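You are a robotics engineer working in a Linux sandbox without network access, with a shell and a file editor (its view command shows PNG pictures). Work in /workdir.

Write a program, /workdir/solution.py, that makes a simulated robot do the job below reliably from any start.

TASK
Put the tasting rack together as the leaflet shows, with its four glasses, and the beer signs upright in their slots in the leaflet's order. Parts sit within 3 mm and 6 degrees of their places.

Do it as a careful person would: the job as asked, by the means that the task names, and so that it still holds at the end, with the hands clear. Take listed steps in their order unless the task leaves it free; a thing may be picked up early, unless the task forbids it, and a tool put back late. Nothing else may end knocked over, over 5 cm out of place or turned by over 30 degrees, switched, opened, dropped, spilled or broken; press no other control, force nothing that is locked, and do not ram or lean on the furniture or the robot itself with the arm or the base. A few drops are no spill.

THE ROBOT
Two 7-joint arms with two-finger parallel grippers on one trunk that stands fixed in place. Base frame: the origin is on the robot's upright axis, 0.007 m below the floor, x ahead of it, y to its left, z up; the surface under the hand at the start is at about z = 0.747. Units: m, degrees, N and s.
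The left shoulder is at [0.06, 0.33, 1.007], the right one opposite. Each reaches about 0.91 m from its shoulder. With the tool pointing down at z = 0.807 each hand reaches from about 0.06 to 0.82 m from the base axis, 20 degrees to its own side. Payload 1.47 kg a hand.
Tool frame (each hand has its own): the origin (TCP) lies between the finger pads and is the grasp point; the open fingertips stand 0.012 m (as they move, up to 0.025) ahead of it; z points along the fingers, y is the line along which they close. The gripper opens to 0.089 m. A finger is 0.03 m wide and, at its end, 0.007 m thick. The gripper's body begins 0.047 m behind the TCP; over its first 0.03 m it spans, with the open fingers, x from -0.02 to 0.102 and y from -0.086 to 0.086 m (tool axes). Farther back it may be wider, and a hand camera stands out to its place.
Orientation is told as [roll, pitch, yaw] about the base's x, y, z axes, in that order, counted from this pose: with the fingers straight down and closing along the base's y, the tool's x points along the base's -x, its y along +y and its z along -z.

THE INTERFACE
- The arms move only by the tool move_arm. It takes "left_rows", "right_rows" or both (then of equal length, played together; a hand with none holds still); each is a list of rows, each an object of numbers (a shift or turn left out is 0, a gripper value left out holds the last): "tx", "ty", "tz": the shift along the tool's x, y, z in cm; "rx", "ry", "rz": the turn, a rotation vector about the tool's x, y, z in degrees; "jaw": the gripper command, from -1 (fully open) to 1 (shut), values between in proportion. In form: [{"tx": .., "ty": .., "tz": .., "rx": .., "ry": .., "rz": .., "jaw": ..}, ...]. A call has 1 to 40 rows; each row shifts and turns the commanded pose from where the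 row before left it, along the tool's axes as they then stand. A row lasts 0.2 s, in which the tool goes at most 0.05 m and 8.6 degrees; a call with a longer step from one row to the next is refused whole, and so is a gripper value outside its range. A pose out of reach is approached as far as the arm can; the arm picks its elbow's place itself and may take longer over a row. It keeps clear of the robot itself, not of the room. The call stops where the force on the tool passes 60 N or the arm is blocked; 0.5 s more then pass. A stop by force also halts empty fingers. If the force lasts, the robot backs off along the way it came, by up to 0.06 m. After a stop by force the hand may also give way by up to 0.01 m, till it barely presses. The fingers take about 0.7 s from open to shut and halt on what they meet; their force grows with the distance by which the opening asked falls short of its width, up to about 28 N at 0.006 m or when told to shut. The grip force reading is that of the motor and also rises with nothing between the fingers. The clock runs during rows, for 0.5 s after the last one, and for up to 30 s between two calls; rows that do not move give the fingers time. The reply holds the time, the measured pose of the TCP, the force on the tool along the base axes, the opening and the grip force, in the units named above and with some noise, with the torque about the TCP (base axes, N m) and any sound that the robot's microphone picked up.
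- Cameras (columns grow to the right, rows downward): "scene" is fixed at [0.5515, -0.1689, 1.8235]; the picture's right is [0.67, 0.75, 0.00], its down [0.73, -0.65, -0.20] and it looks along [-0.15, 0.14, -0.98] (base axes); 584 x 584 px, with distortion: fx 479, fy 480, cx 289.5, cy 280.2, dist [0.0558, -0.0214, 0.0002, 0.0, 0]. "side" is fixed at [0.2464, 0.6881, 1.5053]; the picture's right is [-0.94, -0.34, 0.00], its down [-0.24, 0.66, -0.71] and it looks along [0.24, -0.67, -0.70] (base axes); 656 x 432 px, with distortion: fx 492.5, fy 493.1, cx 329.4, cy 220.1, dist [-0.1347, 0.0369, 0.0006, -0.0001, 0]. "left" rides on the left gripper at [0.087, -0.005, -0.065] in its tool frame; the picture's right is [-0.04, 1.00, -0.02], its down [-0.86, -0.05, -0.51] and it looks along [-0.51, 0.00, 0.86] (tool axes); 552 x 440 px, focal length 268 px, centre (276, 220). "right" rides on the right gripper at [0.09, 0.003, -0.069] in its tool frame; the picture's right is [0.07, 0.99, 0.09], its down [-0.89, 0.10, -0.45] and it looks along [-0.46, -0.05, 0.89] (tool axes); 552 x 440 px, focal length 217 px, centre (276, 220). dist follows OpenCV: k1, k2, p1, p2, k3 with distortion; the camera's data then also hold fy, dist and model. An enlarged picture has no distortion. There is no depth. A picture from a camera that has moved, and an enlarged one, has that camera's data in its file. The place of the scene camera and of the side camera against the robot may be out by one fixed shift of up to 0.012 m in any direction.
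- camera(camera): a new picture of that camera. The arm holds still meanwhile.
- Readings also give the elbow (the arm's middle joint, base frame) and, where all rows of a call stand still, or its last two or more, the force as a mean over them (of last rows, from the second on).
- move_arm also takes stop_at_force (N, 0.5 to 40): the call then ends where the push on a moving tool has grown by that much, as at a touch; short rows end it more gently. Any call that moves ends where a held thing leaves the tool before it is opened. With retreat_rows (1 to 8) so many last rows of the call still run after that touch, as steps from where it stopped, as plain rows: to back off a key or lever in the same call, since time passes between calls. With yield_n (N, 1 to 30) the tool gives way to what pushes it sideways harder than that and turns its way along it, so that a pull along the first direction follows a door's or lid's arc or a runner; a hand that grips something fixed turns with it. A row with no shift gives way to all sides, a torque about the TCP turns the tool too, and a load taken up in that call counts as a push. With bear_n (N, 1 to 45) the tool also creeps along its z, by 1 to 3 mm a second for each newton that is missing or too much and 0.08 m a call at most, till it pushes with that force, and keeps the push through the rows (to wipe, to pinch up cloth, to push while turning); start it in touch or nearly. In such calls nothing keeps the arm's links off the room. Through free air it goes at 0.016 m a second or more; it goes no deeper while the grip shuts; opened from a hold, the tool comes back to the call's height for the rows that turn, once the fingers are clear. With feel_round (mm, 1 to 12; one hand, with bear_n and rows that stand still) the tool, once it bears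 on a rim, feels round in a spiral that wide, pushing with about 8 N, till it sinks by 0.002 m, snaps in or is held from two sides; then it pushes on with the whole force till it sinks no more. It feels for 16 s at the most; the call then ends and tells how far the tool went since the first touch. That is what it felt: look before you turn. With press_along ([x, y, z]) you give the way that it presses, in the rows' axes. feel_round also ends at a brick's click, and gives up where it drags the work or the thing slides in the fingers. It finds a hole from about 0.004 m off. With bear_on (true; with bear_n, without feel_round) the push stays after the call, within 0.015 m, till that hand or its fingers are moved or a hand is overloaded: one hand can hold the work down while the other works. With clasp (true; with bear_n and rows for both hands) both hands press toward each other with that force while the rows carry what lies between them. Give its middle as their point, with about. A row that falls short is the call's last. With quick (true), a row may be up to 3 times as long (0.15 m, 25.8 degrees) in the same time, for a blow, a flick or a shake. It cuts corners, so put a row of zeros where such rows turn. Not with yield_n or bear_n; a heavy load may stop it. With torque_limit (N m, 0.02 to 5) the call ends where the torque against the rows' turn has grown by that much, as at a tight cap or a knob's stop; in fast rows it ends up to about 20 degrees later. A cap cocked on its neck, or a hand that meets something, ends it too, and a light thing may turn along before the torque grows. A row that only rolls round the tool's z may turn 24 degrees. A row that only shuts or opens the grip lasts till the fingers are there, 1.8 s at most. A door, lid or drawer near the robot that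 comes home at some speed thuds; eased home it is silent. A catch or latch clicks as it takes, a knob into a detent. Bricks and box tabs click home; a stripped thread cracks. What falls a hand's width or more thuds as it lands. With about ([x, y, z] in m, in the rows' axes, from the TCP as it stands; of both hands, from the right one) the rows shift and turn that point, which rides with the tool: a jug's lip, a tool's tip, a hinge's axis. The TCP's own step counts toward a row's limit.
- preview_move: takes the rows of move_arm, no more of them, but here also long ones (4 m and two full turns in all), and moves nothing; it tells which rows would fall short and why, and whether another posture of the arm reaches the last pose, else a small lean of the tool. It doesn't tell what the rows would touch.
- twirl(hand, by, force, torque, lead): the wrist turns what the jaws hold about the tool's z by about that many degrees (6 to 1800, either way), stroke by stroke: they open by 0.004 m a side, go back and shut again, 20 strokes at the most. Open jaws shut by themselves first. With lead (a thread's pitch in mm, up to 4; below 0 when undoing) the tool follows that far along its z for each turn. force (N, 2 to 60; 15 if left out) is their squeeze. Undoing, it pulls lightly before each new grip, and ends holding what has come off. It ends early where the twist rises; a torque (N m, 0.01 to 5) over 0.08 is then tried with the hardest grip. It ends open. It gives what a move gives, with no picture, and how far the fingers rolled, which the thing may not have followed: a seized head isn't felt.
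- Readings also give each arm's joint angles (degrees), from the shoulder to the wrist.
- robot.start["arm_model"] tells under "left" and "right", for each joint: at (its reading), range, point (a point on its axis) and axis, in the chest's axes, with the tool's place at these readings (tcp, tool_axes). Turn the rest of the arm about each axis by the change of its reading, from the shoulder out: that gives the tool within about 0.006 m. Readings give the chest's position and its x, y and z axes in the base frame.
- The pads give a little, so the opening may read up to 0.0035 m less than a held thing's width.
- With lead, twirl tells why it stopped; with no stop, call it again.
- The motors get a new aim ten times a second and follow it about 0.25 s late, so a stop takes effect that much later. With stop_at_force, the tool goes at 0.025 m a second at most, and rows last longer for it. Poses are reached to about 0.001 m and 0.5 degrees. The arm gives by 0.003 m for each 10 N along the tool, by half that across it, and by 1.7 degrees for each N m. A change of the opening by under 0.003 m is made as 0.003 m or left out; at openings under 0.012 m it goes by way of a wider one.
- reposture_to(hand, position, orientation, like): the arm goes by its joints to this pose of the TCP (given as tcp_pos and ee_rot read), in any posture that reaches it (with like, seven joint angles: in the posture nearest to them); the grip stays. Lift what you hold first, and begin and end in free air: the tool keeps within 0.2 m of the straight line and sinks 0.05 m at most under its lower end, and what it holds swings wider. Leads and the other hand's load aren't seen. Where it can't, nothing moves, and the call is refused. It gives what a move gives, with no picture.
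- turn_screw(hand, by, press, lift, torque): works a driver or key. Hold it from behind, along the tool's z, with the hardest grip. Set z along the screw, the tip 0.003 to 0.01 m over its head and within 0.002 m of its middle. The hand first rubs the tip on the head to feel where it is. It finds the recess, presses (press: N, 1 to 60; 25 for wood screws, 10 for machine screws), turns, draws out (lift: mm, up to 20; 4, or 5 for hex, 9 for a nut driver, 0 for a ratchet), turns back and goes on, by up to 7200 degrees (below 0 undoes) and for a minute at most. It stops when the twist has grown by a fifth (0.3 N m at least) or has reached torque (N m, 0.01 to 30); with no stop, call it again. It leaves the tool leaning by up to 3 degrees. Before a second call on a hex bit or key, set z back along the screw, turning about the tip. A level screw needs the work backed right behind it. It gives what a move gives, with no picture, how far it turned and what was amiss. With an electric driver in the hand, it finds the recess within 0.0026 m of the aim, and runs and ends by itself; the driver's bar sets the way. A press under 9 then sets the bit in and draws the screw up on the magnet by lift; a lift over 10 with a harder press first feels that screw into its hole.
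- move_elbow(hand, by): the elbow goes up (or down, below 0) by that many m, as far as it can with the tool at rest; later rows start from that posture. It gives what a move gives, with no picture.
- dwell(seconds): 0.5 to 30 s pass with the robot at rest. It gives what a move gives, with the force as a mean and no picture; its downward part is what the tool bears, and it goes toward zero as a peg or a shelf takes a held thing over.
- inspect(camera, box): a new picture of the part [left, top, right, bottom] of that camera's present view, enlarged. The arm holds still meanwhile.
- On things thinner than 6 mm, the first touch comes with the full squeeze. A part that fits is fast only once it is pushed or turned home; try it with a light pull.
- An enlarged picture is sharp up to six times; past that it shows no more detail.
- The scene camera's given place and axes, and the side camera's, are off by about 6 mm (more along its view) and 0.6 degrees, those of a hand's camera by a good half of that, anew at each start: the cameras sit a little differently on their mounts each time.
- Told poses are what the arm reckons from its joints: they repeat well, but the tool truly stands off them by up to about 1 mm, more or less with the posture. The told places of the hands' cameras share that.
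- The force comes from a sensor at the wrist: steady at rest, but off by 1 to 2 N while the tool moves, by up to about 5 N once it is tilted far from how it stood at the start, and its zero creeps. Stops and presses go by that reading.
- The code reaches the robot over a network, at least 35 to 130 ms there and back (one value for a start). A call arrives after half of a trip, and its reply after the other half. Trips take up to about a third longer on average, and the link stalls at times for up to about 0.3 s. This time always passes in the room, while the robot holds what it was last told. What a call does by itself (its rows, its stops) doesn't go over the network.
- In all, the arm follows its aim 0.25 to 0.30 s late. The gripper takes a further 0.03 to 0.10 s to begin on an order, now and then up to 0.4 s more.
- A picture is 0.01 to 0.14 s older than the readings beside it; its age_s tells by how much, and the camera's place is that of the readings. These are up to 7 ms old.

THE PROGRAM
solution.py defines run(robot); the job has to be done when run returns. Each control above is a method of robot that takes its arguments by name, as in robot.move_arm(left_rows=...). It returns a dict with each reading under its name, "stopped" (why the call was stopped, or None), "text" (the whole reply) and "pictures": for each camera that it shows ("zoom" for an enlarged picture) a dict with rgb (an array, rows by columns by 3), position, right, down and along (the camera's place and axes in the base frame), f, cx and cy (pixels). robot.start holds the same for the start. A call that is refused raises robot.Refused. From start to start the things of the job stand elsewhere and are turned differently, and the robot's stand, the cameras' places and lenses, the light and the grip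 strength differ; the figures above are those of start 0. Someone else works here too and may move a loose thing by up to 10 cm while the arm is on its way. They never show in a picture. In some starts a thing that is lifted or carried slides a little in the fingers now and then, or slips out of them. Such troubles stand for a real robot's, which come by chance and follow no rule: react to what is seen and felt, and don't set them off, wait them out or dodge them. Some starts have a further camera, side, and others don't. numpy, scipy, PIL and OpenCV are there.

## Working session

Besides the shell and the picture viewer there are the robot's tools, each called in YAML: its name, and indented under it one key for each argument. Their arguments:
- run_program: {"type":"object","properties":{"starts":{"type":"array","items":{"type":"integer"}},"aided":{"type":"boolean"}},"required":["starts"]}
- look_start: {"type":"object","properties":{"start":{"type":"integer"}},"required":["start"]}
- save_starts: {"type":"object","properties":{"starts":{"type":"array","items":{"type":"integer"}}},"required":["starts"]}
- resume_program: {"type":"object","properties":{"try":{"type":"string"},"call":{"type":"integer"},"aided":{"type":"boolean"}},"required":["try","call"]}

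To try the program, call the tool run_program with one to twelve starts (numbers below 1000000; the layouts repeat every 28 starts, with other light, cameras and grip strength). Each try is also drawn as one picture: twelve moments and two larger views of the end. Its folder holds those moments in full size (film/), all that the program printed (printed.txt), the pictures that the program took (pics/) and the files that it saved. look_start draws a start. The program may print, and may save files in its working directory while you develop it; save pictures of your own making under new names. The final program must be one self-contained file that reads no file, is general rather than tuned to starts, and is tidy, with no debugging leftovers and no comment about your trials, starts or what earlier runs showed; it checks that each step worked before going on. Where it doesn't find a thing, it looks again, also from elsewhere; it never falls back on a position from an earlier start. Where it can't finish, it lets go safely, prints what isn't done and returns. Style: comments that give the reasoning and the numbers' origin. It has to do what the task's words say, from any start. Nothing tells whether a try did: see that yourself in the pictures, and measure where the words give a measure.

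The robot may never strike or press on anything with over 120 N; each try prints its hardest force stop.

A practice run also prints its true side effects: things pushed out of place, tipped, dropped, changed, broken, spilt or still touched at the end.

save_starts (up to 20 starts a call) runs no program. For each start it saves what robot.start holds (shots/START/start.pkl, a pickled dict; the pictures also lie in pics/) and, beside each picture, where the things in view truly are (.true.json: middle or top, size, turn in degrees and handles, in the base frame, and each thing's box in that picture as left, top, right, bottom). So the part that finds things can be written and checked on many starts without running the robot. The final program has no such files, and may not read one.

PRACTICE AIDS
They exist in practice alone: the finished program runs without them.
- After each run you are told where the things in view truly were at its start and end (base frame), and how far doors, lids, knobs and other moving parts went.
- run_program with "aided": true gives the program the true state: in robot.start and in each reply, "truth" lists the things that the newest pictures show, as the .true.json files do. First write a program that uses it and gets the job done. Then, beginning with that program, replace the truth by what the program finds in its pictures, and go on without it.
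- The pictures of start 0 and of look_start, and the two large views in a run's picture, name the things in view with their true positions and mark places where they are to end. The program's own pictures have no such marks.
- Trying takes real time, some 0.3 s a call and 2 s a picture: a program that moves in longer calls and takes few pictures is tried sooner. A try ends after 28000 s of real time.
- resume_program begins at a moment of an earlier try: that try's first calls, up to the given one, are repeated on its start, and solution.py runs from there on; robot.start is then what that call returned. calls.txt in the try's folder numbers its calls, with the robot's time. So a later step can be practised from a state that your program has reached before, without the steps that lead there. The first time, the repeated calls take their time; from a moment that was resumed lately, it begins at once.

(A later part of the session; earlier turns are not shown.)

```bash
cd /workdir && cat src/h_move.py src/i_parts.py src/j_survey.py
```

```text
# ---------------------------------------------------------------------------
# Moving about without touching anything
# ---------------------------------------------------------------------------

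# Where a hand may stand to look at a spot: how far short of it, and how high over the table.
LOW_STANDS = ((0.0, 0.22), (0.1, 0.2), (0.2, 0.19), (0.27, 0.22), (0.35, 0.27), (0.45, 0.33), (0.55, 0.33))
HIGH_STANDS = ((-0.03, 0.3), (0.04, 0.3), (0.11, 0.3), (0.2, 0.3), (0.3, 0.3))


class Mover:
    """Plans free motion among the things that are known so far."""

    ARM_GAP = 0.03

    def __init__(self, robot):
        self.rig = Rig(robot)
        self.arms = list(self.rig.arms.values())
        self.known = []
        self.table, self.table_z = None, TABLE_ABOUT

    def others(self, *bodies):
        return [body for body in self.known if body not in bodies]

    def obstacles(self, *without):
        return [box for body in self.others(*without) for box in body.bulk()]

    def strain(self, arm, tool):
        """How awkward a pose is: out where a wall may be, near a joint's limit, or on the other arm's side."""
        posture = Posture(arm.shoulder, tool)
        if not posture.possible():
            return np.inf
        local = apply(inverse(self.table[0]), posture.centres[2:])
        beyond = np.maximum(local[:, 0] - self.table[1][0], np.abs(local[:, 1]) - self.table[1][1])
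        return (max((beyond + posture.radii[2:]).max() + 0.03, 0) / 0.02
                + max(posture.reach - 0.6, 0) / 0.04 + max(0.3 - posture.reach, 0) / 0.08
                + max(50 * DEG - posture.from_stop, 0) / (15 * DEG) + max(35 * DEG - posture.bend, 0) / (20 * DEG)
                + max(-arm.outward * tool[1, 3], 0) / 0.2)

    def clearance(self, points, boxes):
        """The least distance of the points from the boxes, as far as it is under 5 cm."""
        middle = points.mean(0)
        radius = norm(points - middle).max()
        return min([0.05] + [box_distance(points, box).min() for box in boxes
                             if box_distance(middle, box) < radius + 0.05])

    def route(self, arm, goal, start=None):
        """Up, across and down to `goal`, just high enough to clear everything; None if no height does."""
        start = arm.command if start is None else start
        bulk = skin(hand_boxes(np.eye(4), arm.width) + (arm.load.bulk(arm.in_hand) if arm.load else []))
        boxes = self.obstacles(arm.load)
        for height in min(start[2, 3], goal[2, 3]) + np.arange(0, 0.3, 0.02):
            up, over = (shift(z=max(height - T[2, 3], 0)) @ T for T in (start, goal))
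            if max(Posture(arm.shoulder, T).reach for T in (up, over)) > Posture.STRETCHED:
                break
            across = arm.sweep(up, over)
            # The margin covers half the distance between two rows.
            if all(self.clearance(apply(pose, bulk), boxes) > 0.023 for pose in [up] + across):
                return ((arm.sweep(start, up) if up[2, 3] > start[2, 3] + MM else []) + across
                        + (arm.sweep(over, goal) if over[2, 3] > goal[2, 3] + MM else [goal]))
        return None

    def passes(self, arm, poses, postures):
        """Whether the arm, at each of these poses, keeps off each of the other arm's postures."""
        own = [Posture(arm.shoulder, pose) for pose in poses]
        return all(a.gap(b) > self.ARM_GAP for a in own for b in postures)

    def go(self, arm, poses, width=None):
        stop = arm.follow(poses, width)
        if stop:
            raise Mishap(f"the {arm.side} arm stopped: {stop}")

    def travel(self, arm, goal, width=None):
        """Bring a hand to `goal`; the other one makes way first if it has to."""
        path = self.route(arm, goal)
        if path is None:
            raise Mishap(f"no free way for the {arm.side} hand")
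        if not self.passes(arm, path[::-2], [arm.other.posture]):
            self.watch(arm.other, goal[None, :3, 3], path, need=0.0)
        self.go(arm, path, width)

    def watch(self, arm, points, busy, need=8.0, stands=LOW_STANDS, across=0.0):
        """Put an idle hand where it sees the points and is clear of the other hand's poses `busy`."""
        other, target = arm.other, points.mean(0)
        postures = [other.posture] + [Posture(other.shoulder, pose) for pose in busy[::-2]]
        screens = hand_boxes(busy[-1], other.width) + postures[1].boxes()
        screens += [box for body in self.others(other.load) for box in body.solids()]
        options = [arm.command]
        for x, y, spin in itertools.product((0.3, 0.42, 0.55), (0.25, 0.35, 0.47), (90, 180, 270)):
            place = np.array([x, arm.outward * y, self.table_z + 0.28])
            options.append(tool_pose(place, arm.bearing(place) + spin * DEG))
        for degrees, (away, high) in itertools.product(range(0, 360, 15), stands):
            heading = np.array([np.cos(degrees * DEG), np.sin(degrees * DEG)])
            options.append(tool_pose([*(target[:2] - away * heading), self.table_z + high], degrees * DEG))

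        def cost(tool):
            effort = self.strain(arm, tool)
            if effort == np.inf or tool[0, 3] < 0.27 or not self.passes(arm, [tool], postures):
                return np.inf
            sight = self.rig.sight(arm.side, tool)
            turning = abs(Posture(arm.shoulder, tool).spin - arm.posture.spin)
            # The other hand's own camera looks along its pads, so a view across them adds the most.
            line = sight.T[:3, 3] - target
            view = 1 - in_sight(sight, points, screens) + norm(line) - across * abs(unit(line) @ busy[-1][:3, 1])
            return (effort + need * view
                    + norm(tool[:3, 3] - arm.command[:3, 3]) + 0.05 * turning + 0.2 * (tool is not arm.command))

        for tool in cheapest_first(options, cost):
            if tool is arm.command:
                return
            path = self.route(arm, tool)
            # Arms that stand close already may part, so only a further approach rules a way out.
            least = min(self.ARM_GAP, Posture(arm.shoulder, arm.command).gap(other.posture) - 0.01)
            if path and all(Posture(arm.shoulder, pose).gap(other.posture) > least for pose in path):
                self.go(arm, path, OPEN)
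                arm.raise_elbow()
                return
        raise Mishap(f"no place for the {arm.side} hand to wait")


def cheapest_first(options, cost):
    """The options whose cost is finite, in its order."""
    costs = [cost(option) for option in options]
    return [options[k] for k in np.argsort(costs) if costs[k] < np.inf]


# ---------------------------------------------------------------------------
# The loose parts, and how a hand can hold them
# ---------------------------------------------------------------------------

class Grasp:
    """The tool's frame on a part, the width between the pads, and how much less good a hold it is."""

    def __init__(self, tips, width, cost):
        self.T, self.width, self.cost = tips @ shift(z=-fingertip(width)), width, cost


class Part(Body):
    DEPTH = 0.0                 # how far it sinks into its place (mm)
    TURNS = (0, 180)            # the turns at which it fits its place
    ROOM = 0.008                # between it and each open finger
    TILTS = (0, 12, -12, 24, -24, 36, -36)              # of the hand about its closing line
    STANDING = spread(1, 1, 0.3, 3, 0.5, 2)             # how far off it may be from where it was last seen
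    SEEN = np.ones(6)           # the shifts and turns that show in a picture

    def holds(self):
        """Where the fingertips end (x, z), the hand's turn, the width there, and a cost."""
        raise NotImplementedError

    def grasps(self):
        mm = self.size.mm
        return [Grasp(tool_pose((x * mm, 0, z * mm), degrees * DEG) @ turn(Y * tilt * DEG), width * mm,
                      cost + abs(tilt) / 30 + (tilt / 30) ** 2)
                for x, z, degrees, width, cost in self.holds() for tilt in self.TILTS]


class Upright(Part):
    DEPTH = TENON[1]

    def __init__(self, size):
        super().__init__("upright", upright_shape(), size)

    def holds(self):
        return ([(0, 28, degrees, UPRIGHT[1], 0.0) for degrees in (0, 180)]
                + [(0, 22, degrees, UPRIGHT[0], 0.5) for degrees in (90, 270)])


class Sign(Part):
    DEPTH = SIGN_DEPTH

    def __init__(self, size):
        super().__init__("sign", sign_shape(), size)

    def holds(self):
        return ([(0, z, degrees, SIGN[1], z / 100) for degrees in (0, 180) for z in (15, 19, 22)]
                + [(0, 14, degrees, SIGN[0], 0.8) for degrees in (90, 270)])


class Rail(Part):
    DEPTH = TENON[1]
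    ROOM = 0.005
    TILTS = (0,)
    STANDING = spread(3, 3, 2, 2, 0.7, 1)

    def __init__(self, size):
        super().__init__("rail", rail_shape(), size)

    def holds(self):
        return [(x, z, degrees, RAIL[1], abs(x) / 50 + (z + 10) / 5)
                for x in range(-68, 69, 17) for z in (-10, -7.5) for degrees in (0, 180)]


class Glass(Part):
    DEPTH = UPRIGHT[2] + RAIL[2]
    TURNS = range(0, 360, 30)
    ROOM = 0.01
    STANDING = spread(4, 4, 0.5, 0, 0, 0)
    SEEN = np.array([1, 1, 1, 1, 1, 0])

    def __init__(self, size):
        super().__init__("glass", GlassShape(), size)

    def holds(self):
        return [(0, 68, degrees, 2 * GLASS[1], 0.0) for degrees in self.TURNS]


# ---------------------------------------------------------------------------
# Getting to know the table
# ---------------------------------------------------------------------------

HAND_MOUNT = spread(3, 3, 5, 0.4, 0.4, 0.4)            # the cameras' errors, as the manual gives them
SCENE_MOUNT = spread(8, 8, 14, 0.6, 0.6, 0.6)
WOBBLE = spread(0.4, 0.4, 0.4, 0.06, 0.06, 0.06)       # the true tool against the told one


class Surveyor(Mover):
    """Finds the things, and gauges the cameras on the paddle."""

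    def __init__(self, robot):
        super().__init__(robot)
        self.size = Size(0.98 * MM)
        self.leaflet = Body("leaflet", leaflet_shape(), Size())
        self.paddle = Body("paddle", paddle_shape(), self.size)
        self.block = Body("block", block_shape(), self.size)
        self.rest = Body("rest", Shape(), Size())
        self.rail = Rail(self.size)
        self.uprights = [Upright(self.size) for _ in range(2)]
        self.signs = [Sign(self.size) for _ in STATIONS]
        self.glasses = [Glass(self.size) for _ in STATIONS]
        self.stock = dict(zip(self.uprights + self.signs, STOCK))     # what still stands in the block
        self.gauged = []

    def gauge(self, view):
        """Add a picture of the paddle to those from which the cameras' true places are worked out."""
        fit([view], [self.paddle], {view.wobble: spread(7, 7, 9, 0.5, 0.5, 0.6)})
        share, count = support([view], self.paddle)
        if share < 0.55 or count < 15:
            view.wobble.T = np.eye(4)
            return False
        self.gauged.append(view)
        priors = {self.paddle: spread(8, 8, 6, 0, 0, 2), self.size: 0.03}
        priors.update({mount: SCENE_MOUNT if camera == "scene" else HAND_MOUNT for camera, mount in self.rig.mounts.items()})
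        priors.update({seen.wobble: WOBBLE for seen in self.gauged})
        fit(self.gauged, [self.paddle], priors, search=False)
        self.table_z = self.paddle.T[2, 3] - BOARD[2] * self.size.mm
        return True

    def first_look(self, views):
        self.leaflet.T, self.leaflet.size.mm = leaflet_guess(views, self.table_z)
        views_past = shaded(views, [self.leaflet])
        self.table = table_box(views_past, self.table_z)
        z = self.table_z + BOARD[2] * MM
        results = []
        for _, guess in stamp_guesses(wood_map(views_past, z, self.table), self.paddle, z, 360):
            for view in views:
                trial = Body("paddle", self.paddle.shape, Size(self.size.mm), guess)
                fit([view], [trial], {trial: spread(12, 8, 0, 0, 0, 2), trial.size: 0.05})
                share, count = support([view], trial)
                results.append((share * count / (count + 15), trial))
        trial = max(results, key=lambda result: result[0])[1]
        self.paddle.T, self.size.mm = trial.T, trial.size.mm
        self.known = [self.leaflet, self.paddle]
        for view in views:
            self.gauge(view)

    def gauge_pose(self, arm, spin, outward, sideways):
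        """A pose that looks at the paddle with about this turn and these tilts of the hand (degrees)."""
        rng = np.random.default_rng(0)
        options = []
        for along, slant, distance, twist, share in rng.uniform((-150, 5, 0.25, -30, 0.2), (150, 40, 0.36, 30, 1.1), (300, 5)):
            aim = self.paddle.at(along)[:3, 3]
            ahead = flat((0, 0, 0), arm.bearing(aim))
            tool = tool_pose(aim, yaw_of(ahead) + arm.outward * (spin + twist) * DEG,
                             apply(ahead, (sideways, -outward, 0)) * share * DEG)
            eye = distance * np.array([np.sin(slant * DEG), 0, -np.cos(slant * DEG)])
            tool = tool @ frame(eye - self.rig.brackets[arm.side][:3, 3])
            # The glasses are not known yet, so the fingers stay well above their height.
            if tool[2, 3] > self.table_z + 0.18 and tool[0, 3] > 0.25:
                options.append((tool, abs(along) / 150 + abs(twist) / 60 - 2 * share))
        for tool, _ in cheapest_first(options, lambda option: option[1] + self.strain(arm, option[0])):
            if self.clearance(skin(hand_boxes(tool, OPEN)), self.obstacles()) > 0.045 and self.route(arm, tool):
                return tool
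        return None

    def gauge_cameras(self):
        """Look at the paddle from all round: turns reveal a camera's offset across the tool, tilts along it."""
        for arm in self.arms:
            poses = [(80, 0, 25), (150, 30, 0), (220, -15, 0), (290, 0, -25)]
            for pose in poses[::1 if arm.joints[6] < 0 else -1]:
                tool = self.gauge_pose(arm, *pose)
                if tool is not None:
                    self.travel(arm, tool)
                    arm.raise_elbow()
                    self.gauge(self.rig.close_up(arm.side, self.paddle.corners()[:8], 0.01))

    def look_over(self, x, y):
        """A picture of the table round a spot, given in shares of the table's half depth and half width."""
        spot = apply(self.table[0], self.table[1] * (x, y, 0))
        arm = self.rig.arms["left" if y > 0 else "right"]
        ring = spot + [0.22 * flat((0, 0, 0), degrees * DEG)[:3, 0] for degrees in range(0, 360, 30)]
        self.watch(arm, ring, [arm.other.command], need=10, stands=HIGH_STANDS)
        return self.rig.picture(arm.side)

    def settle(self, views, body, guess, prior):
        """Fit a body from a guess. Returns the share of its edges that is confirmed, less if few are in sight."""
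        body.T = guess
        fit(views, [body], {body: prior}, self.others(body))
        share, count = support(views, body, self.others(body))
        return share * count / (count + 6)

    def wood_guesses(self, views, body, height):
        z = self.table_z + height * self.size.mm
        return [guess for _, guess in stamp_guesses(wood_map(shaded(views, self.known), z, self.table), body, z, 180)]

    def find_block(self, views):
        """The block looks the same after half a turn, but what stands in it does not."""
        parts = list(self.stock)
        self.known = self.others(self.block, *parts)
        results = []
        for guess in self.wood_guesses(views, self.block, BLOCK[2]):
            share = self.settle(views, self.block, guess, spread(10, 10, 0, 0, 0, 3))
            for T in (self.block.T, self.block.at(degrees=180)):
                self.stand_block(T)
                results.append((share + np.mean([support(views, part, [self.block, *parts])[0] for part in parts]), T))
        score, T = max(results, key=lambda result: result[0])
        self.stand_block(T)
        if score > 1.1:
            self.known += [self.block, *parts]
        return self.block in self.known

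    def stand_block(self, T):
        self.block.T = T
        for part, (x, y, degrees) in self.stock.items():
            part.T = self.block.at(x, y, 0, degrees)

    def find_rail(self, views):
        """It lies on a rest as thick as itself, or beside that, or aslant on it."""
        self.known = self.others(self.rail, self.rest)
        results = [(self.settle(views, self.rail, guess, spread(6, 6, 6, 6, 1.5, 1.5)), self.rail.T)
                   for guess in self.wood_guesses(views, self.rail, 1.7 * RAIL[2])[:3]]
        score, self.rail.T = max(results, key=lambda result: result[0])
        if score > 0.6:
            self.known.append(self.rail)
            z = self.table_z + RAIL[2] * MM
            # Whatever wood shows near the rail's middle must be spared by the fingers.
            cells = at_height(GROUND[wood_map(shaded(views, self.known), z, self.table) > 0.3], z)
            near = (np.abs(apply(inverse(self.rail.T), cells)) < (0.1, 0.06, 1)).all(1)
            half = np.array([CELL / MM, CELL / MM, RAIL[2]]) / 2
            self.rest.shape.keep_out = [(cell / MM - Z * half, half) for cell in cells[near]]
            self.known.append(self.rest)
        return self.rail in self.known

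    def bare_table(self, points):
        """Where on the table nothing stands that is known."""
        free = box_distance(points, self.table) < -0.01
        for box in self.obstacles(self.rest):
            free &= box_distance(points + Z * 0.01, box) > 0.012
        return free

    def find_glasses(self, views):
        missing = [glass for glass in self.glasses if glass not in self.known]
        if missing:
            probe = Glass(self.size)
            guesses = scan_guesses(shaded(views, [self.leaflet]), probe, [shift(z=self.table_z)], self.table[0][:3, 3],
                                   norm(self.table[1][:2]), self.bare_table, len(missing) + 4)
            results = [(self.settle(views, probe, guess, spread(3, 3, 0, 0, 0, 0)), score, probe.T) for score, guess in guesses]
            self.results = results
            for share, score, T in sorted(results, key=lambda result: -result[0] - result[1]):
                if missing and share > 0.55 and score > 0.22:
                    missing[0].T = T
                    self.known.append(missing.pop(0))
        return not missing

    def read_leaflet(self):
        """The colours of the signs in the drawing of the finished rack, from the handle on."""
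        panel = np.array([self.leaflet.at(x, y, 1)[:3, 3] for x in np.linspace(*PANEL[0], 4) for y in np.linspace(*PANEL[1], 3)])
        for camera, moved in (("scene", False), ("left", False), ("right", False), ("left", True), ("right", True)):
            if moved:
                arm = self.rig.arms[camera]
                self.watch(arm, panel, [arm.other.command], need=10)
            if in_sight(self.rig.sight(camera), panel) > 0.9:
                colours = drawn_signs(self.rig.close_up(camera, panel), self.leaflet)
                if colours is not None:
                    return colours
        raise Mishap("the leaflet cannot be read")

    def order_signs(self, drawn, views):
        """Sort the signs as drawn. The best pairing does not depend on a camera's colour cast or gain."""
        likeness = np.zeros((4, 4))
        for view, top in itertools.product(views, (False, True)):
            colours = [face_colour(view, sign, self.known, top) for sign in self.signs]
            if all(colour is not None for colour in colours):
                likeness += tints(drawn) @ tints(np.array(colours)).T
        orders = sorted(itertools.permutations(range(4)), key=lambda order: -likeness[range(4), order].sum())
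        self.margins = [likeness[range(4), order].sum() for order in orders[:2]]
        self.signs = [self.signs[k] for k in orders[0]]
        return likeness.any()

    def survey(self):
        views = list(self.rig.first.values())
        self.first_look(views)
        self.gauge_cameras()
        views += [self.look_over(0, 0.5), self.look_over(0, -0.4), self.rig.picture("scene")]
        self.views = views
        self.find_block(views)
        self.find_rail(views)
        self.find_glasses(views)
        self.drawn = self.read_leaflet()
        arm = self.rig.arms["right"]
        points = np.array([part.at(z=60)[:3, 3] for part in self.stock])
        self.watch(arm, points, [arm.other.command], need=10)
        near = [self.rig.close_up("right", self.block.corners(), 0.03)]
        self.settle(near + views, self.block, self.block.T, spread(2, 2, 0, 0, 0, 1))
        self.stand_block(self.block.T)
        self.order_signs(self.drawn, views + near)
```

```bash
cd /workdir && cat src/k_job.py; cat dev/dbg.py; cat dev/lib.py dev/ed.py dev/l.sh dev/build.sh
```

```text
# ---------------------------------------------------------------------------
# The job
# ---------------------------------------------------------------------------

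HOVER = 0.009               # a part waits this far over its hole while it is measured
LOOK_FROM = 0.045           # and an open hand this far over its grasp
LET_GO = 0.004              # each finger opens this far to let go


class Seat:
    """A place on the paddle, which it keeps if the paddle shifts."""

    def __init__(self, paddle, T):
        self.paddle, self.on_paddle = paddle, inverse(paddle.T) @ T

    @property
    def T(self):
        return self.paddle.T @ self.on_paddle

    def turned(self, degrees):
        return Seat(self.paddle, self.T @ turn(Z * degrees * DEG))


class Assembler(Surveyor):
    def __init__(self, robot):
        super().__init__(robot)
        self.fitted = {}                                # the parts on the paddle, and where they sit

    # -- planning -----------------------------------------------------------

    def hand_room(self, part, tool, narrow, wide):
        """The least distance of the hand from the table and from all but the part, as it opens."""
        points = skin(hand_boxes(tool, wide) + finger_boxes(tool, narrow))
        return min(self.clearance(points, self.obstacles(part)), points[:, 2].min() - self.table_z)

    def plan(self, part, source, seat):
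        """The best (cost, arm, grasp, turned seat) that takes the part from `source` to `seat`, or None."""
        strains = {}

        def strain(arm, tool):
            key = (arm, *np.round(tool, 4).ravel())
            if key not in strains:
                strains[key] = max(self.strain(arm, shift(z=rise) @ tool) for rise in (0.0, 0.07))
            return strains[key]

        options = []
        seats = [seat.turned(degrees) for degrees in part.TURNS]
        for arm, grasp in itertools.product(self.arms, part.grasps()):
            take = source @ grasp.T
            if strain(arm, take) < np.inf:
                spin = Posture(arm.shoulder, take).spin
                for turned in seats:
                    put = turned.T @ grasp.T
                    if strain(arm, put) < np.inf:
                        turning = abs(Posture(arm.shoulder, put).spin - spin)
                        options.append((grasp.cost + strain(arm, take) + strain(arm, put) + 0.1 * turning
                                        + 2 * norm(take[:3, 3] - arm.shoulder), arm, grasp, turned))
        best = None
        for cost, arm, grasp, turned in sorted(options, key=lambda option: option[0]):
            if best and cost > best[0]:
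                break
            rooms = np.array([self.hand_room(part, source @ grasp.T, grasp.width, grasp.width + 2 * part.ROOM),
                              self.hand_room(part, turned.T @ grasp.T, grasp.width, grasp.width + 2 * LET_GO)])
            cost += np.maximum(1 - rooms / 0.005, 0).sum()
            if rooms.min() > MM and (not best or cost < best[0]):
                best = (cost, arm, grasp, turned)
        return best

    # -- looking ------------------------------------------------------------

    def close_ups(self, points, margin, cameras=("left", "right")):
        return [self.rig.close_up(camera, points, margin) for camera in cameras
                if in_sight(self.rig.sight(camera), points) > 0.2]

    def follow_paddle(self, views):
        """Measure where the paddle lies now; what is fitted on it goes along."""
        fit(views, [self.paddle], {self.paddle: spread(2, 2, 0, 0, 0, 0.6)}, self.known)
        fit(views, [self.paddle], {self.paddle: spread(1, 1, 0, 0, 0, 0.3), **{view.wobble: WOBBLE for view in views}},
            self.known, search=False)
        for part, seat in self.fitted.items():
            part.T = seat.T
        if support(views, self.paddle, self.known)[0] < 0.6:
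            raise Mishap("the paddle is not where it was")

    def follow_block(self, views):
        if self.settle(views, self.block, self.block.T, spread(2, 2, 0.3, 0, 0, 1)) < 0.6:
            raise Mishap("the block is not where it was")
        self.stand_block(self.block.T)

    def measure(self, views, part, loose):
        """Fit a part right where it is expected; further off only if that fits clearly better."""
        expected = part.T
        results = [(self.settle(views, part, expected, prior * part.SEEN) - penalty, part.T)
                   for prior, penalty in ((np.minimum(loose, spread(0.6, 0.6, 0.5, 0.6, 0.6, 0.6)), 0.0), (loose, 0.08))]
        score, part.T = max(results, key=lambda result: result[0])
        self.scores = [result[0] for result in results]
        if score < 0.45:
            part.T = expected
            raise Mishap(f"the {part.name} is not where it should be")

    # -- handling -----------------------------------------------------------

    def pick(self, arm, part, grasp):
        opening = grasp.width + 2 * part.ROOM
        self.travel(arm, shift(z=LOOK_FROM) @ part.T @ grasp.T, OPEN)
        views = self.close_ups(part.corners(), 0.04)
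        if part in self.stock:
            self.follow_block(views)
        self.measure(views, part, part.STANDING)
        goal = part.T @ grasp.T
        above = shift(z=LOOK_FROM - 0.008) @ goal
        self.go(arm, straight(arm.command, above, 0.005) + [above] * 3, opening)
        if arm.follow(straight(above, goal, 0.004), stop_at_force=6):
            raise Mishap(f"the fingers met something on their way to the {part.name}")
        self.go(arm, [goal] * 3, 0.0)
        if not -0.005 < arm.width - grasp.width < 0.003:
            raise Mishap(f"the fingers closed to {arm.width / MM:.0f} mm on the {part.name}")
        arm.load, arm.in_hand = part, inverse(arm.tool) @ part.T
        self.stock.pop(part, None)
        self.fitted.pop(part, None)
        if arm.follow(straight(goal, shift(z=0.02) @ goal, 0.005), stop_at_force=20):
            raise Mishap(f"the {part.name} did not come up")

    def put(self, arm, part, seat):
        def tool_for(height):
            return shift(z=height) @ seat.T @ inverse(arm.in_hand)

        depth = part.DEPTH * self.size.mm
        self.travel(arm, tool_for(depth + HOVER + 0.006))
        for _ in range(6):
            points = np.r_[part.corners(), part.corners(seat.T)]
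            views = self.close_ups(points, 0.025)
            self.follow_paddle(views)
            # Between the pads it can only slide in their plane and swing about the closing line.
            closing = np.abs(arm.in_hand[1, :3])
            self.measure(views, part, spread(*(4 - 3.4 * closing), *(0.8 + 5 * closing)))
            arm.in_hand = inverse(arm.tool) @ part.T
            offset = arm.command @ inverse(arm.tool)
            hover = offset @ tool_for(depth + HOVER)
            change = six_of(inverse(arm.command) @ hover)
            self.go(arm, straight(arm.command, hover, 0.004) + [hover])
            if norm(change[:2]) > 0.004 or norm(change[3:]) > 3 * DEG:
                continue
            arm.follow(straight(hover, offset @ tool_for(-0.0015), 0.002), stop_at_force=5)
            if part.T[2, 3] - seat.T[2, 3] < 0.002:
                break
            self.go(arm, straight(arm.command, hover, 0.005))
        else:
            raise Mishap(f"the {part.name} does not go in")
        arm.load = None
        self.go(arm, [arm.command] * 3, arm.width + 2 * LET_GO + 0.002)
        self.go(arm, straight(arm.command, shift(z=LOOK_FROM) @ arm.command, 0.01))
        self.go(arm, [shift(z=0.01) @ arm.command] * 3, OPEN)

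    def inspect(self, part, seat):
        views = self.close_ups(part.corners(), 0.025)
        self.follow_paddle(views)
        self.measure(views, part, spread(1.5, 1.5, 2, 2, 2, 2))
        self.fitted[part] = Seat(self.paddle, part.T)
        return six_of(inverse(seat.T) @ part.T)

    def bring(self, part, seat):
        plan = self.plan(part, part.T, seat)
        if plan is None:
            raise Mishap(f"no hand can bring the {part.name} to its place")
        _, arm, grasp, seat = plan
        take, put = shift(z=LOOK_FROM) @ part.T @ grasp.T, shift(z=part.DEPTH * self.size.mm + HOVER) @ seat.T @ grasp.T
        busy = arm.sweep(arm.command, take) + arm.sweep(take, put)
        self.watch(arm.other, part.corners(put @ inverse(grasp.T)), busy, across=0.5)
        self.pick(arm, part, grasp)
        self.put(arm, part, seat)
        return self.inspect(part, seat)

    def install(self, part, seat):
        for _ in range(3):
            try:
                return self.bring(part, seat)
            except Mishap as mishap:
                self.note(mishap)
                for arm in self.arms:
                    if arm.load and arm.width > 0.002:
                        raise
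                    arm.load = None
                    arm.follow([arm.command] * 3, arm.width + 0.01)
                    if arm.tool[2, 3] < self.table_z + 0.18:
                        arm.follow(straight(arm.command, shift(z=0.1) @ arm.command, 0.02))
                    arm.follow([arm.command] * 3, OPEN)
                views = [self.rig.picture(camera) for camera in Rig.CAMERAS]
                self.known = self.others(part)
                found = (self.find_block(views) if part in self.stock else self.find_rail(views) if part is self.rail
                         else self.find_glasses(views) if part in self.glasses else False)
                if not found:
                    raise

    def note(self, mishap):
        print(mishap)

    def assemble(self):
        paddle = self.paddle
        far = np.sign(paddle.T[1, 0]) * MORTISE_X
        for upright, x in zip(self.uprights, (far, -far)):
            self.install(upright, Seat(paddle, paddle.at(x, RACK_Y, 0, 90)))
        first, second = (upright.at(z=UPRIGHT[2] + RAIL[2])[:3, 3] for upright in self.uprights)
        self.install(self.rail, Seat(paddle, flat((first + second) / 2, np.arctan2(*(second - first)[1::-1]))))
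        for sign, x in zip(self.signs, STATIONS):
            self.install(sign, Seat(paddle, paddle.at(x, SLOT_Y)))
        for glass, x in zip(self.glasses, STATIONS):
            hole = self.rail.at(x)
            self.install(glass, Seat(paddle, flat([*hole[:2, 3], paddle.T[2, 3]], yaw_of(hole))))

import pickle,time,traceback,sys
np.set_printoptions(precision=3,suppress=True,linewidth=200)
LOG=open('log.txt','w'); REC=[]; ST=dict(truth=[],t=0,n=0,J=None)
def log(*a): print('%4d %5.0f'%(ST['n'],ST['t']),*a,file=LOG,flush=True)
def mmdeg(T):
    s=six_of(T); return np.round(np.r_[s[:3]/MM,s[3:]/DEG],1)
def camname(v): return [c for c,m in ST['J'].rig.mounts.items() if m is v.mount][0]
def pack(v):
    if 'pack' not in v._derived: v._derived['pack']=cv2.imencode('.png',v.rgb)[1]
    return dict(rgb=v._derived['pack'],told=v.told,focal=v.focal,centre=v.centre,dist=v.distortion,cam=camname(v),wobble=v.wobble.T,screens=v.screens)
class Spy:
    def __init__(s,r): s._r=r; s.start=r.start; s.Refused=r.Refused
    def __getattr__(s,n):
        f=getattr(s._r,n)
        def g(**k):
            ST['n']+=1; r=f(**k)
            if 'time' in r: ST['t']=r['time']; ST['last']=r
            if r.get('truth') and n in('camera','inspect'): ST['truth']=[t for t in ST['truth'] if ST.get('tn')==ST['n']-1]+r['truth']; ST['tn']=ST['n']
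            return r
        return g
_f=Arm.follow
def follow(self,poses,width=None,**o):
    r=_f(self,poses,width,**o); p=Posture(self.shoulder,self.tool); L=ST['last']
    log('   ',self.side[0],len(poses),np.round(self.tool[:3,3],4),'e',mmdeg(inverse(poses[-1])@self.tool)[:3],'w%.1f'%(self.width/MM),'F',self.force,'M',L[self.side+'_wrist_torque'],'spin %.0f'%(p.spin/DEG),'elb %.0f'%((self.posture.elbow-p.elbow)[1]*self.outward/MM),'gap %.0f'%(self.posture.gap(self.other.posture)/MM),o or '',r or '',[l for l in L['text'].split('\n') if 'sound' in l or 'heard' in l] or '')
    return r
Arm.follow=follow
def bodies_of(J): return [J.leaflet,J.paddle,J.block,J.rest,J.rail,*J.uprights,*J.signs,*J.glasses]
def snap(tag,views,**k):
    J=ST['J']; B=bodies_of(J)
    REC.append(dict(tag=tag,n=ST['n'],views=[pack(v) for v in views],T=[b.T for b in B],known=[b in J.known for b in B],mounts={c:m.T for c,m in J.rig.mounts.items()},size=J.size.mm,lsize=J.leaflet.size.mm,table=J.table,table_z=J.table_z,truth=ST['truth'],**{a:(B.index(b) if isinstance(b,Body) else b) for a,b in k.items()}))
def terr(b):
    c=b.corners(); c=(c.min(0)+c.max(0))/2
    T=[t for t in ST['truth'] if t['name'].endswith(b.name)]
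    return min((np.round((c-t['centre'])/MM,1) for t in T),key=norm) if T else ''
def wrapm(cls,name,pre=None,post=None):
    f=getattr(cls,name)
    def g(self,*a,**k):
        c=pre(self,*a,**k) if pre else None
        r=f(self,*a,**k)
        if post: post(self,c,r,*a,**k)
        return r
    setattr(cls,name,g)
def pre_m(J,views,part,prior,**k): snap('measure',views,part=part,prior=prior); return part.T
wrapm(Assembler,'measure',pre_m,lambda J,T,r,views,part,prior,**k: log('  measure#%d'%(len(REC)-1),part.name,mmdeg(inverse(T)@part.T),[(camname(v)[0],'%.2f/%d'%support([v],part,J.known)) for v in views],np.round(J.scores,2),terr(part)))
wrapm(Assembler,'note',lambda J,m: log('MISHAP',m))
wrapm(Assembler,'follow_paddle',lambda J,v:J.paddle.T,lambda J,T,r,views: log('  paddle',mmdeg(inverse(T)@J.paddle.T)[[0,1,5]],[(camname(v)[0],'%.2f/%d'%support([v],J.paddle,J.known),mmdeg(v.wobble.T)[:3]) for v in views]))
wrapm(Assembler,'plan',None,lambda J,c,r,part,*a: log('PLAN',part.name,r and ('%.2f'%r[0],r[1].side,'w%.0f'%(r[2].width/MM),np.round(r[2].T[:3,3]/MM),np.round(r[2].T[:3,2],2))))
wrapm(Assembler,'inspect',None,lambda J,c,r,part,seat: log('SITS',part.name,mmdeg(inverse(seat.T)@part.T)))
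for n in ('find_block','find_rail','find_glasses'):
    wrapm(Surveyor,n,lambda J,v,n=n,**k:snap(n,v),lambda J,c,r,v,n=n,**k: log(n,r,len(v)))
wrapm(Surveyor,'order_signs',lambda J,d,v:snap('order',v,drawn=d),lambda J,c,r,d,v: log('order',r,np.round(d).tolist(),getattr(J,'margins','')))
_ds=drawn_signs
def drawn_signs(v,l): snap('leaflet',[v]); return _ds(v,l)
wrapm(Surveyor,'gauge_cameras',None,lambda J,c,r: log('gauged',len(J.gauged),'size %.4f z %.4f'%(J.size.mm/MM,J.table_z),'wob',np.max([np.abs(mmdeg(v.wobble.T)) for v in J.gauged],0)))
wrapm(Mover,'__init__',lambda J,r: ST.update(J=J))
def run(robot):
    t0=time.process_time()
    try:
        J=Assembler(Spy(robot)); J.survey(); log([(round(a,2),round(float(b),2)) for a,b,_ in J.results]); J.assemble()
    except Exception as e:
        log(traceback.format_exc()); print('FAIL',e)
    log('cpu',time.process_time()-t0)
    pickle.dump(REC,open('rec.pkl','wb'))
import glob,pickle,sys,json,time
sys.path.insert(0,'/workdir/dev')
from mont import mont
from summ import truth
from rect import loadpic
for _f in sorted(glob.glob('/workdir/src/[a-z]_*.py')): exec(compile(open(_f).read(),_f,'exec'))
np.set_printoptions(precision=4,suppress=True,linewidth=160)
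def draw(view,bodies,others=(),gam=0.7,up=1):
    im=(255*(view.rgb/255.)**gam).astype(np.uint8)
    if up>1: im=cv2.resize(im,None,fx=up,fy=up,interpolation=cv2.INTER_CUBIC)
    for b in bodies:
        e=Edges(view,b,[*bodies,*others],12)
        for p,m in zip(e.pixels,e.matched()):
            q=((p+0.5)*up-0.5)*16
            cv2.circle(im,(int(q[0]),int(q[1])),18,(0,255,0) if m else (255,0,0),-1,cv2.LINE_AA,4)
    return im
def mmdeg(T):
    s=six_of(T); return np.round(np.r_[s[:3]/MM,s[3:]/DEG],2)
def tool_of(r,h): return frame(r[h+'_tcp_pos'],Rotation.from_euler('xyz',r[h+'_ee_rot'],degrees=True).as_matrix())@FINGERS_DOWN
def start_views(s,cams=('left','right','scene')):
    d=pickle.load(open(f'/workdir/shots/{s}/start.pkl','rb')); V=[]
    for c in cams:
        scr=[]
        for h in ('left','right'):
            T=tool_of(d,h); S=np.array(d['arm_model'][h]['point'][0])+d['chest position']
            scr+=finger_boxes(T,OPEN)+palm_boxes(T)+([] if h==c else camera_boxes(T)+Posture(S,T,np.array(d[h+'_elbow'])).boxes())
        V.append(View(d['pictures'][c],Error(),screens=scr))
    return V
def unpack(p,mounts):
    T=p['told']; pic=dict(rgb=p['rgb'],position=T[:3,3],right=T[:3,0],down=T[:3,1],along=T[:3,2],f=p['focal'][0],fy=p['focal'][1],cx=p['centre'][0]+.5,cy=p['centre'][1]+.5,dist=p['dist'])
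    v=View(pic,mounts[p['cam']],Error(p['wobble']),p['screens']); v.cam=p['cam']; return v
class _R: Refused=Exception; start=pickle.load(open('/workdir/shots/0/start.pkl','rb'))
def bodies_of(J): return [J.leaflet,J.paddle,J.block,J.rest,J.rail,*J.uprights,*J.signs,*J.glasses]
def rundir(n): return sorted(glob.glob('/workdir/runs/%03d_*'%int(n) if '_' not in str(n) else '/workdir/runs/%03d_start%s'%(int(n.split('_')[0]),n.split('_')[1])))[0]
def recs(n): return pickle.load(open(rundir(n)+'/rec.pkl','rb'))
def restore(r):
    J=Assembler(_R); B=bodies_of(J); J.size.mm=r['size']; J.leaflet.size.mm=r['lsize']; J.table=r['table']; J.table_z=r['table_z']
    for b,T in zip(B,r['T']): b.T=T
    J.known=[b for b,k in zip(B,r['known']) if k]
    for c,T in r['mounts'].items(): J.rig.mounts[c].T=T
    V=[unpack(dict(p,rgb=cv2.imdecode(p['rgb'],1)),J.rig.mounts) for p in r['views']]
    return J,V,(B[r['part']] if 'part' in r else None)
def sub(name,*pairs):
    import glob
    p=glob.glob(f'/workdir/src/{name}_*.py')[0] if len(name)==1 else name
    s=open(p).read()
    for a,b in zip(pairs[::2],pairs[1::2]):
        if isinstance(a,tuple):
            i=s.index(a[0]); j=s.index(a[1],i+1) if a[1] else len(s); s=s[:i]+b+s[j:]
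        else:
            assert s.count(a)==1,(name,s.count(a),a); s=s.replace(a,b)
    open(p,'w').write(s)
#!/bin/bash
# last run's log (or of the newest run of start $1)
cd /workdir; cat $(ls -d runs/*${1:+_start$1} | tail -1)/log.txt
#!/bin/bash
# usage: dev/build.sh [extra files appended]
cd /workdir; cat src/[a-z]_*.py "$@" > solution.py; python3 -m py_compile solution.py && wc -l solution.py
```

```bash
cd /workdir; cat dev/t6.py dev/t7.py dev/v.py; ls runs/013_start6 runs/013_start6/* | head -60
```

```text
exec(open('/workdir/dev/lib.py').read())
class R: Refused=Exception
for s in range(int(sys.argv[1]),int(sys.argv[2])):
    r=R(); r.start=pickle.load(open(f'/workdir/shots/{s}/start.pkl','rb')); TR=truth(s)
    J=Surveyor(r); V=list(J.rig.first.values()); J.first_look(V); t0=time.time()
    t=[t for t in TR if 'paddle' in t['name']][0]; e=mmdeg(inverse(flat([*t['centre'][:2],t['foot_top_z'][1]],t['yaw']*DEG)@shift(-41*J.size.mm))@J.paddle.T)
    o=f'{s:2d} g{len(J.gauged)} p{np.round(e[[0,1,2,5]])} s{J.size.mm*422/t["size"][0]:.3f} T{np.round(J.table[1][:2]*2,2)} '
    g=Body('glass',GlassShape(),J.size)
    G=scan_guesses(shaded(V,[J.leaflet]),g,[shift(z=J.table_z)],J.table[0][:3,3],.66,lambda p:box_distance(p,J.table)<-.015,7,slack=3)
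    P=np.array([t['centre'][:2] for t in TR if t['name']=='tasting glass'])
    for sc,T in G:
        d=norm(P-T[:2,3]).min()/MM; o+=' %.2f%s'%(sc,'(%.0f)'%d if d<15 else '*')
    print(o,'%.0fs'%(time.time()-t0),flush=True)
exec(open('/workdir/dev/lib.py').read())
R=recs(sys.argv[1])
for i,r in enumerate(R):
    if r['tag']!='measure': continue
    J,V,p=restore(r); T=p.T; o=f'{i} {p.name:7s}'
    def terr():
        c=p.corners(); c=(c.min(0)+c.max(0))/2
        return min((np.round((c-t['centre'])/MM,1) for t in r['truth'] if t['name'].endswith(p.name)),key=norm)
    for pr in (spread(.5,.5,.5,.7,.7,.7),r['prior']):
        s=J.settle(V,p,T,pr); o+=f' | {s:.2f} {np.round(mmdeg(inverse(T)@p.T),1)} {terr()}'
    print(o)
exec(open('/workdir/dev/lib.py').read())
R=recs(sys.argv[1]); ims=[]
for i in map(int,sys.argv[2:]):
    J,V,p=restore(R[i]); T=p.T
    print(i,J.settle(V,p,p.T,R[i]['prior']),mmdeg(inverse(T)@p.T),[(v.cam,support([v],p,J.known)) for v in V])
    ims+=[draw(v,[p,J.paddle],J.known) for v in V]
mont(ims,cols=2)
runs/013_start6/calls.txt
runs/013_start6/film.png
runs/013_start6/log.txt
runs/013_start6/printed.txt
runs/013_start6/rec.pkl
runs/013_start6/solution.py

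runs/013_start6:
calls.txt
film
film.png
log.txt
pics
printed.txt
rec.pkl
solution.py

runs/013_start6/film:
00_0s.png
01_22s.png
02_36s.png
03_57s.png
04_86s.png
05_105s.png
06_120s.png
07_143s.png
08_174s.png
09_206s.png
10_234s.png
11_251s.png

runs/013_start6/pics:
000_left.json
000_left.png
000_right.json
000_right.png
000_scene.json
000_scene.png
000_side.json
000_side.png
003_zoom.json
003_zoom.png
006_zoom.json
006_zoom.png
010_zoom.json
010_zoom.png
012_zoom.json
012_zoom.png
016_zoom.json
016_zoom.png
020_zoom.json
020_zoom.png
025_zoom.json
025_zoom.png
029_zoom.json
029_zoom.png
032_left.json
032_left.png
034_right.json
034_right.png
```

```bash
cd /workdir && cat > .gitignore <<E
runs
shots
pics
__pycache__
*.png
start0
E
git add -A >/dev/null && git commit -qm "pipeline" ; for s in 1 2 6 9 10 11; do echo == $s; grep -E "MISHAP|measure#|SITS" runs/013_start$s/log.txt | cut -c1-150 | awk '/MISHAP/{print;next} /measure/{ s=$0; gsub(/[\[\]]/," ",s); split(s,a," "); m=0; for(i=5;i<=10;i++){v=a[i]<0?-a[i]:a[i]; if(v>m)m=v}; if(m>1.3) print}'; done
```

```text
== 1
  91   183   measure#15 sign [ 0.2 -0.3 -2.6  0.2 -0.8 -0.6] [('l', '0.86/47'), ('r', '0.85/41')] [0.68 0.72] [-1.1 -0.3 -0.4]
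 129   236   measure#22 sign [1.5 0.4 0.6 0.  0.2 0.2] [('l', '0.90/43'), ('r', '0.82/40')] [0.8  0.72] [-1.   0.2  0.3]
 211   374   measure#36 glass [-2.  -1.  -0.3  0.   0.   0. ] [('l', '0.90/100')] [0.85 0.76] [-0.6  0.6 -0.9]
== 2
  86   163   measure#14 sign [ 0.   0.8 -0.   1.5  0.1  0.4] [('r', '0.93/40')] [0.71 0.73] [ 0.2 -0.6 -1. ]
 136   237   measure#23 sign [ 0.3 -0.7  0.2  5.5 -0.  -0.1] [('l', '0.86/10'), ('r', '0.97/48')] [0.42 0.77] [-0.4 -0.1 -1. ]
== 6
  35    80   measure#5 upright [-0.4 -0.1  0.2  0.4  0.5 -1.9] [('l', '0.70/58'), ('r', '0.84/80')] [0.74 0.72] [-0.2 -0.5  0.9]
 131   244 MISHAP the right arm stopped: stopped in row 7 (right hand): the held thing left the tool; the commanded pose is now the measured one
== 9
  59   112   measure#9 upright [-1.5  0.8 -0.1 -0.4  0.1  0. ] [('l', '0.89/34'), ('r', '1.00/46')] [0.87 0.79] [ 0.6  1.3 -0.2]
  70   134   measure#11 rail [-0.1  0.5  2.1  0.4  0.1 -0.1] [('l', '0.71/162'), ('r', '0.96/201')] [0.84 0.76] [0.4 1.2 0.3]
 143   254   measure#23 sign [ 0.4 -1.1 -0.2 -1.9 -0.  -1.1] [('l', '0.49/11'), ('r', '0.85/40')] [0.56 0.58] [-1.5 -0.5 -1.4]
 181   322   measure#29 glass [-0.6 -1.7  0.3  0.   0.   0. ] [('l', '0.89/100'), ('r', '0.84/17')] [0.84 0.77] [-0.5 -0.8 -0.6]
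== 10
  60   112   measure#9 upright [ 0.5  0.2 -5.6 -0.4 -0.6  0.2] [('l', '0.91/52'), ('r', '0.94/54')] [0.47 0.79] [ 0.6 -0.5 -0.7]
 102   183   measure#16 sign [ 0.1  0.1 -2.3  0.5  0.8 -0.2] [('l', '0.68/24'), ('r', '0.87/45')] [0.61 0.66] [-0.1 -0.   0.2]
 121   210   measure#19 sign [-0.4  0.5 -2.7 -0.2 -0.1 -0. ] [('l', '0.84/29'), ('r', '0.83/45')] [0.66 0.69] [ 0.1  0.3 -0.1]
 140   238   measure#22 sign [ 1.1  0.  -2.3 -0.   0.3  0.2] [('l', '0.96/47'), ('r', '0.95/41')] [0.6  0.81] [-0.2 -1.  -0.4]
== 11
  35    75   measure#5 upright [-0.3 -0.3 -0.2 -0.2  0.1  1.6] [('r', '1.00/66')] [0.92 0.84] [-0.2 -0.3 -1.1]
 150   256   measure#24 sign [-0.3 -0.6 -1.6 -0.1  0.3  0.2] [('l', '0.93/41'), ('r', '0.82/50')] [0.82 0.75] [-0.2 -0.1 -0.2]bash: git: command not found
```

```bash
cd /workdir && cut -c1-210 runs/013_start6/log.txt | tail -42
```

```text
 122   228   paddle [ 0.4  0.3 -0.1] [('l', '0.91/38', array([ 0.2, -0.2,  0.1])), ('r', '1.00/85', array([-0.2,  0. , -0. ]))]
 122   228   measure#19 sign [-0.5  0.1  0.1 -0.1  0.1  0.2] [('l', '0.90/57'), ('r', '0.93/65')] [0.87 0.81] [ 0.6 -0.4  0.6]
 122   228 SITS sign [-0.1  0.5  0.4 -0.2 -0.1  0.1]
 122   228 PLAN sign ('2.52', 'right', 'w5', array([ 0.,  0., 47.]), array([ 0.,  0., -1.]))
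 123   230     l 8 [0.55  0.348 1.031] e [-1.5  0.3 -1.7] w88.8 F [0.4 0.5 0.1] M [-0.08, 0.06, 0.0] spin 270 elb 4 gap 104   
 124   234     r 14 [ 0.658 -0.225  0.86 ] e [-0.2  0.3  0.1] w88.4 F [-0.3 -0.1 -0.5] M [0.0, -0.04, 0.0] spin 236 elb 33 gap 402   
 126   234   measure#20 sign [-0.1 -0.1  0.   0.2 -0.1 -0. ] [('l', '0.87/36'), ('r', '0.92/40')] [0.83 0.76] [ 0.3 -0.4 -0.3]
 127   236     r 5 [ 0.657 -0.224  0.852] e [0.2 0.  0.1] w20.7 F [-0.2 -0.1 -0.3] M [0.01, -0.03, 0.0] spin 236 elb 34 gap 402   
 128   238     r 10 [ 0.658 -0.224  0.815] e [0.2 0.5 0.1] w20.7 F [ 0.   0.2 -0.3] M [-0.05, -0.01, 0.0] spin 236 elb 36 gap 402 {'stop_at_force': 6}  
 129   240     r 3 [ 0.658 -0.224  0.815] e [0.2 0.4 0.2] w5.2 F [-0.1  0.  -0.2] M [-0.01, -0.03, 0.0] spin 236 elb 36 gap 402   
 130   241     r 5 [ 0.658 -0.224  0.835] e [0.4 0.5 0.2] w5.2 F [-0.4 -0.2 -0.1] M [0.02, -0.07, 0.0] spin 236 elb 35 gap 402 {'stop_at_force': 20}  
 131   244     r 22 [ 0.626 -0.168  0.916] e [-369.6  206.4  -75.1] w0.0 F [-0.6  0.1  0.2] M [-0.03, -0.09, -0.01] spin 233 elb 30 gap 353  stopped in row 7 (right hand): the held thing left the tool; the comm
 131   244 MISHAP the right arm stopped: stopped in row 7 (right hand): the held thing left the tool; the commanded pose is now the measured one
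 132   245     l 3 [0.55  0.348 1.031] e [-1.8  0.3 -1.7] w88.8 F [0.1 0.4 0.5] M [-0.07, 0.03, 0.0] spin 270 elb 4 gap 353   
 133   246     l 3 [0.55  0.348 1.031] e [-1.8  0.3 -1.7] w88.8 F [0.1 0.5 0.4] M [-0.08, 0.03, 0.0] spin 270 elb 4 gap 353   
 134   247     r 3 [ 0.626 -0.168  0.916] e [-0.2  0.1 -0.1] w10.0 F [-0.4  0.   0.1] M [-0.02, -0.06, -0.01] spin 233 elb 30 gap 353   
 135   249     r 6 [ 0.626 -0.168  1.016] e [0.4 0.5 0.3] w10.0 F [ 0.1  0.  -0.2] M [-0.01, 0.0, 0.0] spin 233 elb 26 gap 347   
 136   251     r 3 [ 0.626 -0.168  1.016] e [0.2 0.6 0.1] w88.8 F [ 0.1  0.  -0.1] M [-0.01, 0.0, 0.0] spin 233 elb 26 gap 348   
 139   251 Traceback (most recent call last):
  File "solution.py", line 1758, in run
    J=Assembler(Spy(robot)); J.survey(); log([(round(a,2),round(float(b),2)) for a,b,_ in J.results]); J.assemble()
                                                                                                       ~~~~~~~~~~^^
  File "solution.py", line 1695, in assemble
    self.install(sign, Seat(paddle, paddle.at(x, SLOT_Y)))
    ~~~~~~~~~~~~^^^^^^^^^^^^^^^^^^^^^^^^^^^^^^^^^^^^^^^^^^
  File "solution.py", line 1666, in install
    return self.bring(part, seat)
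           ~~~~~~~~~~^^^^^^^^^^^^
  File "solution.py", line 1660, in bring
    self.put(arm, part, seat)
    ~~~~~~~~^^^^^^^^^^^^^^^^^
  File "solution.py", line 1618, in put
    self.travel(arm, tool_for(depth + HOVER + 0.006))
    ~~~~~~~~~~~^^^^^^^^^^^^^^^^^^^^^^^^^^^^^^^^^^^^^^
  File "solution.py", line 1152, in travel
    self.go(arm, path, width)
    ~~~~~~~^^^^^^^^^^^^^^^^^^
  File "solution.py", line 1143, in go
    raise Mishap(f"the {arm.side} arm stopped: {stop}")
<run_path>.Mishap: the right arm stopped: stopped in row 7 (right hand): the held thing left the tool; the commanded pose is now the measured one

 139   251 cpu 24.055526635
```

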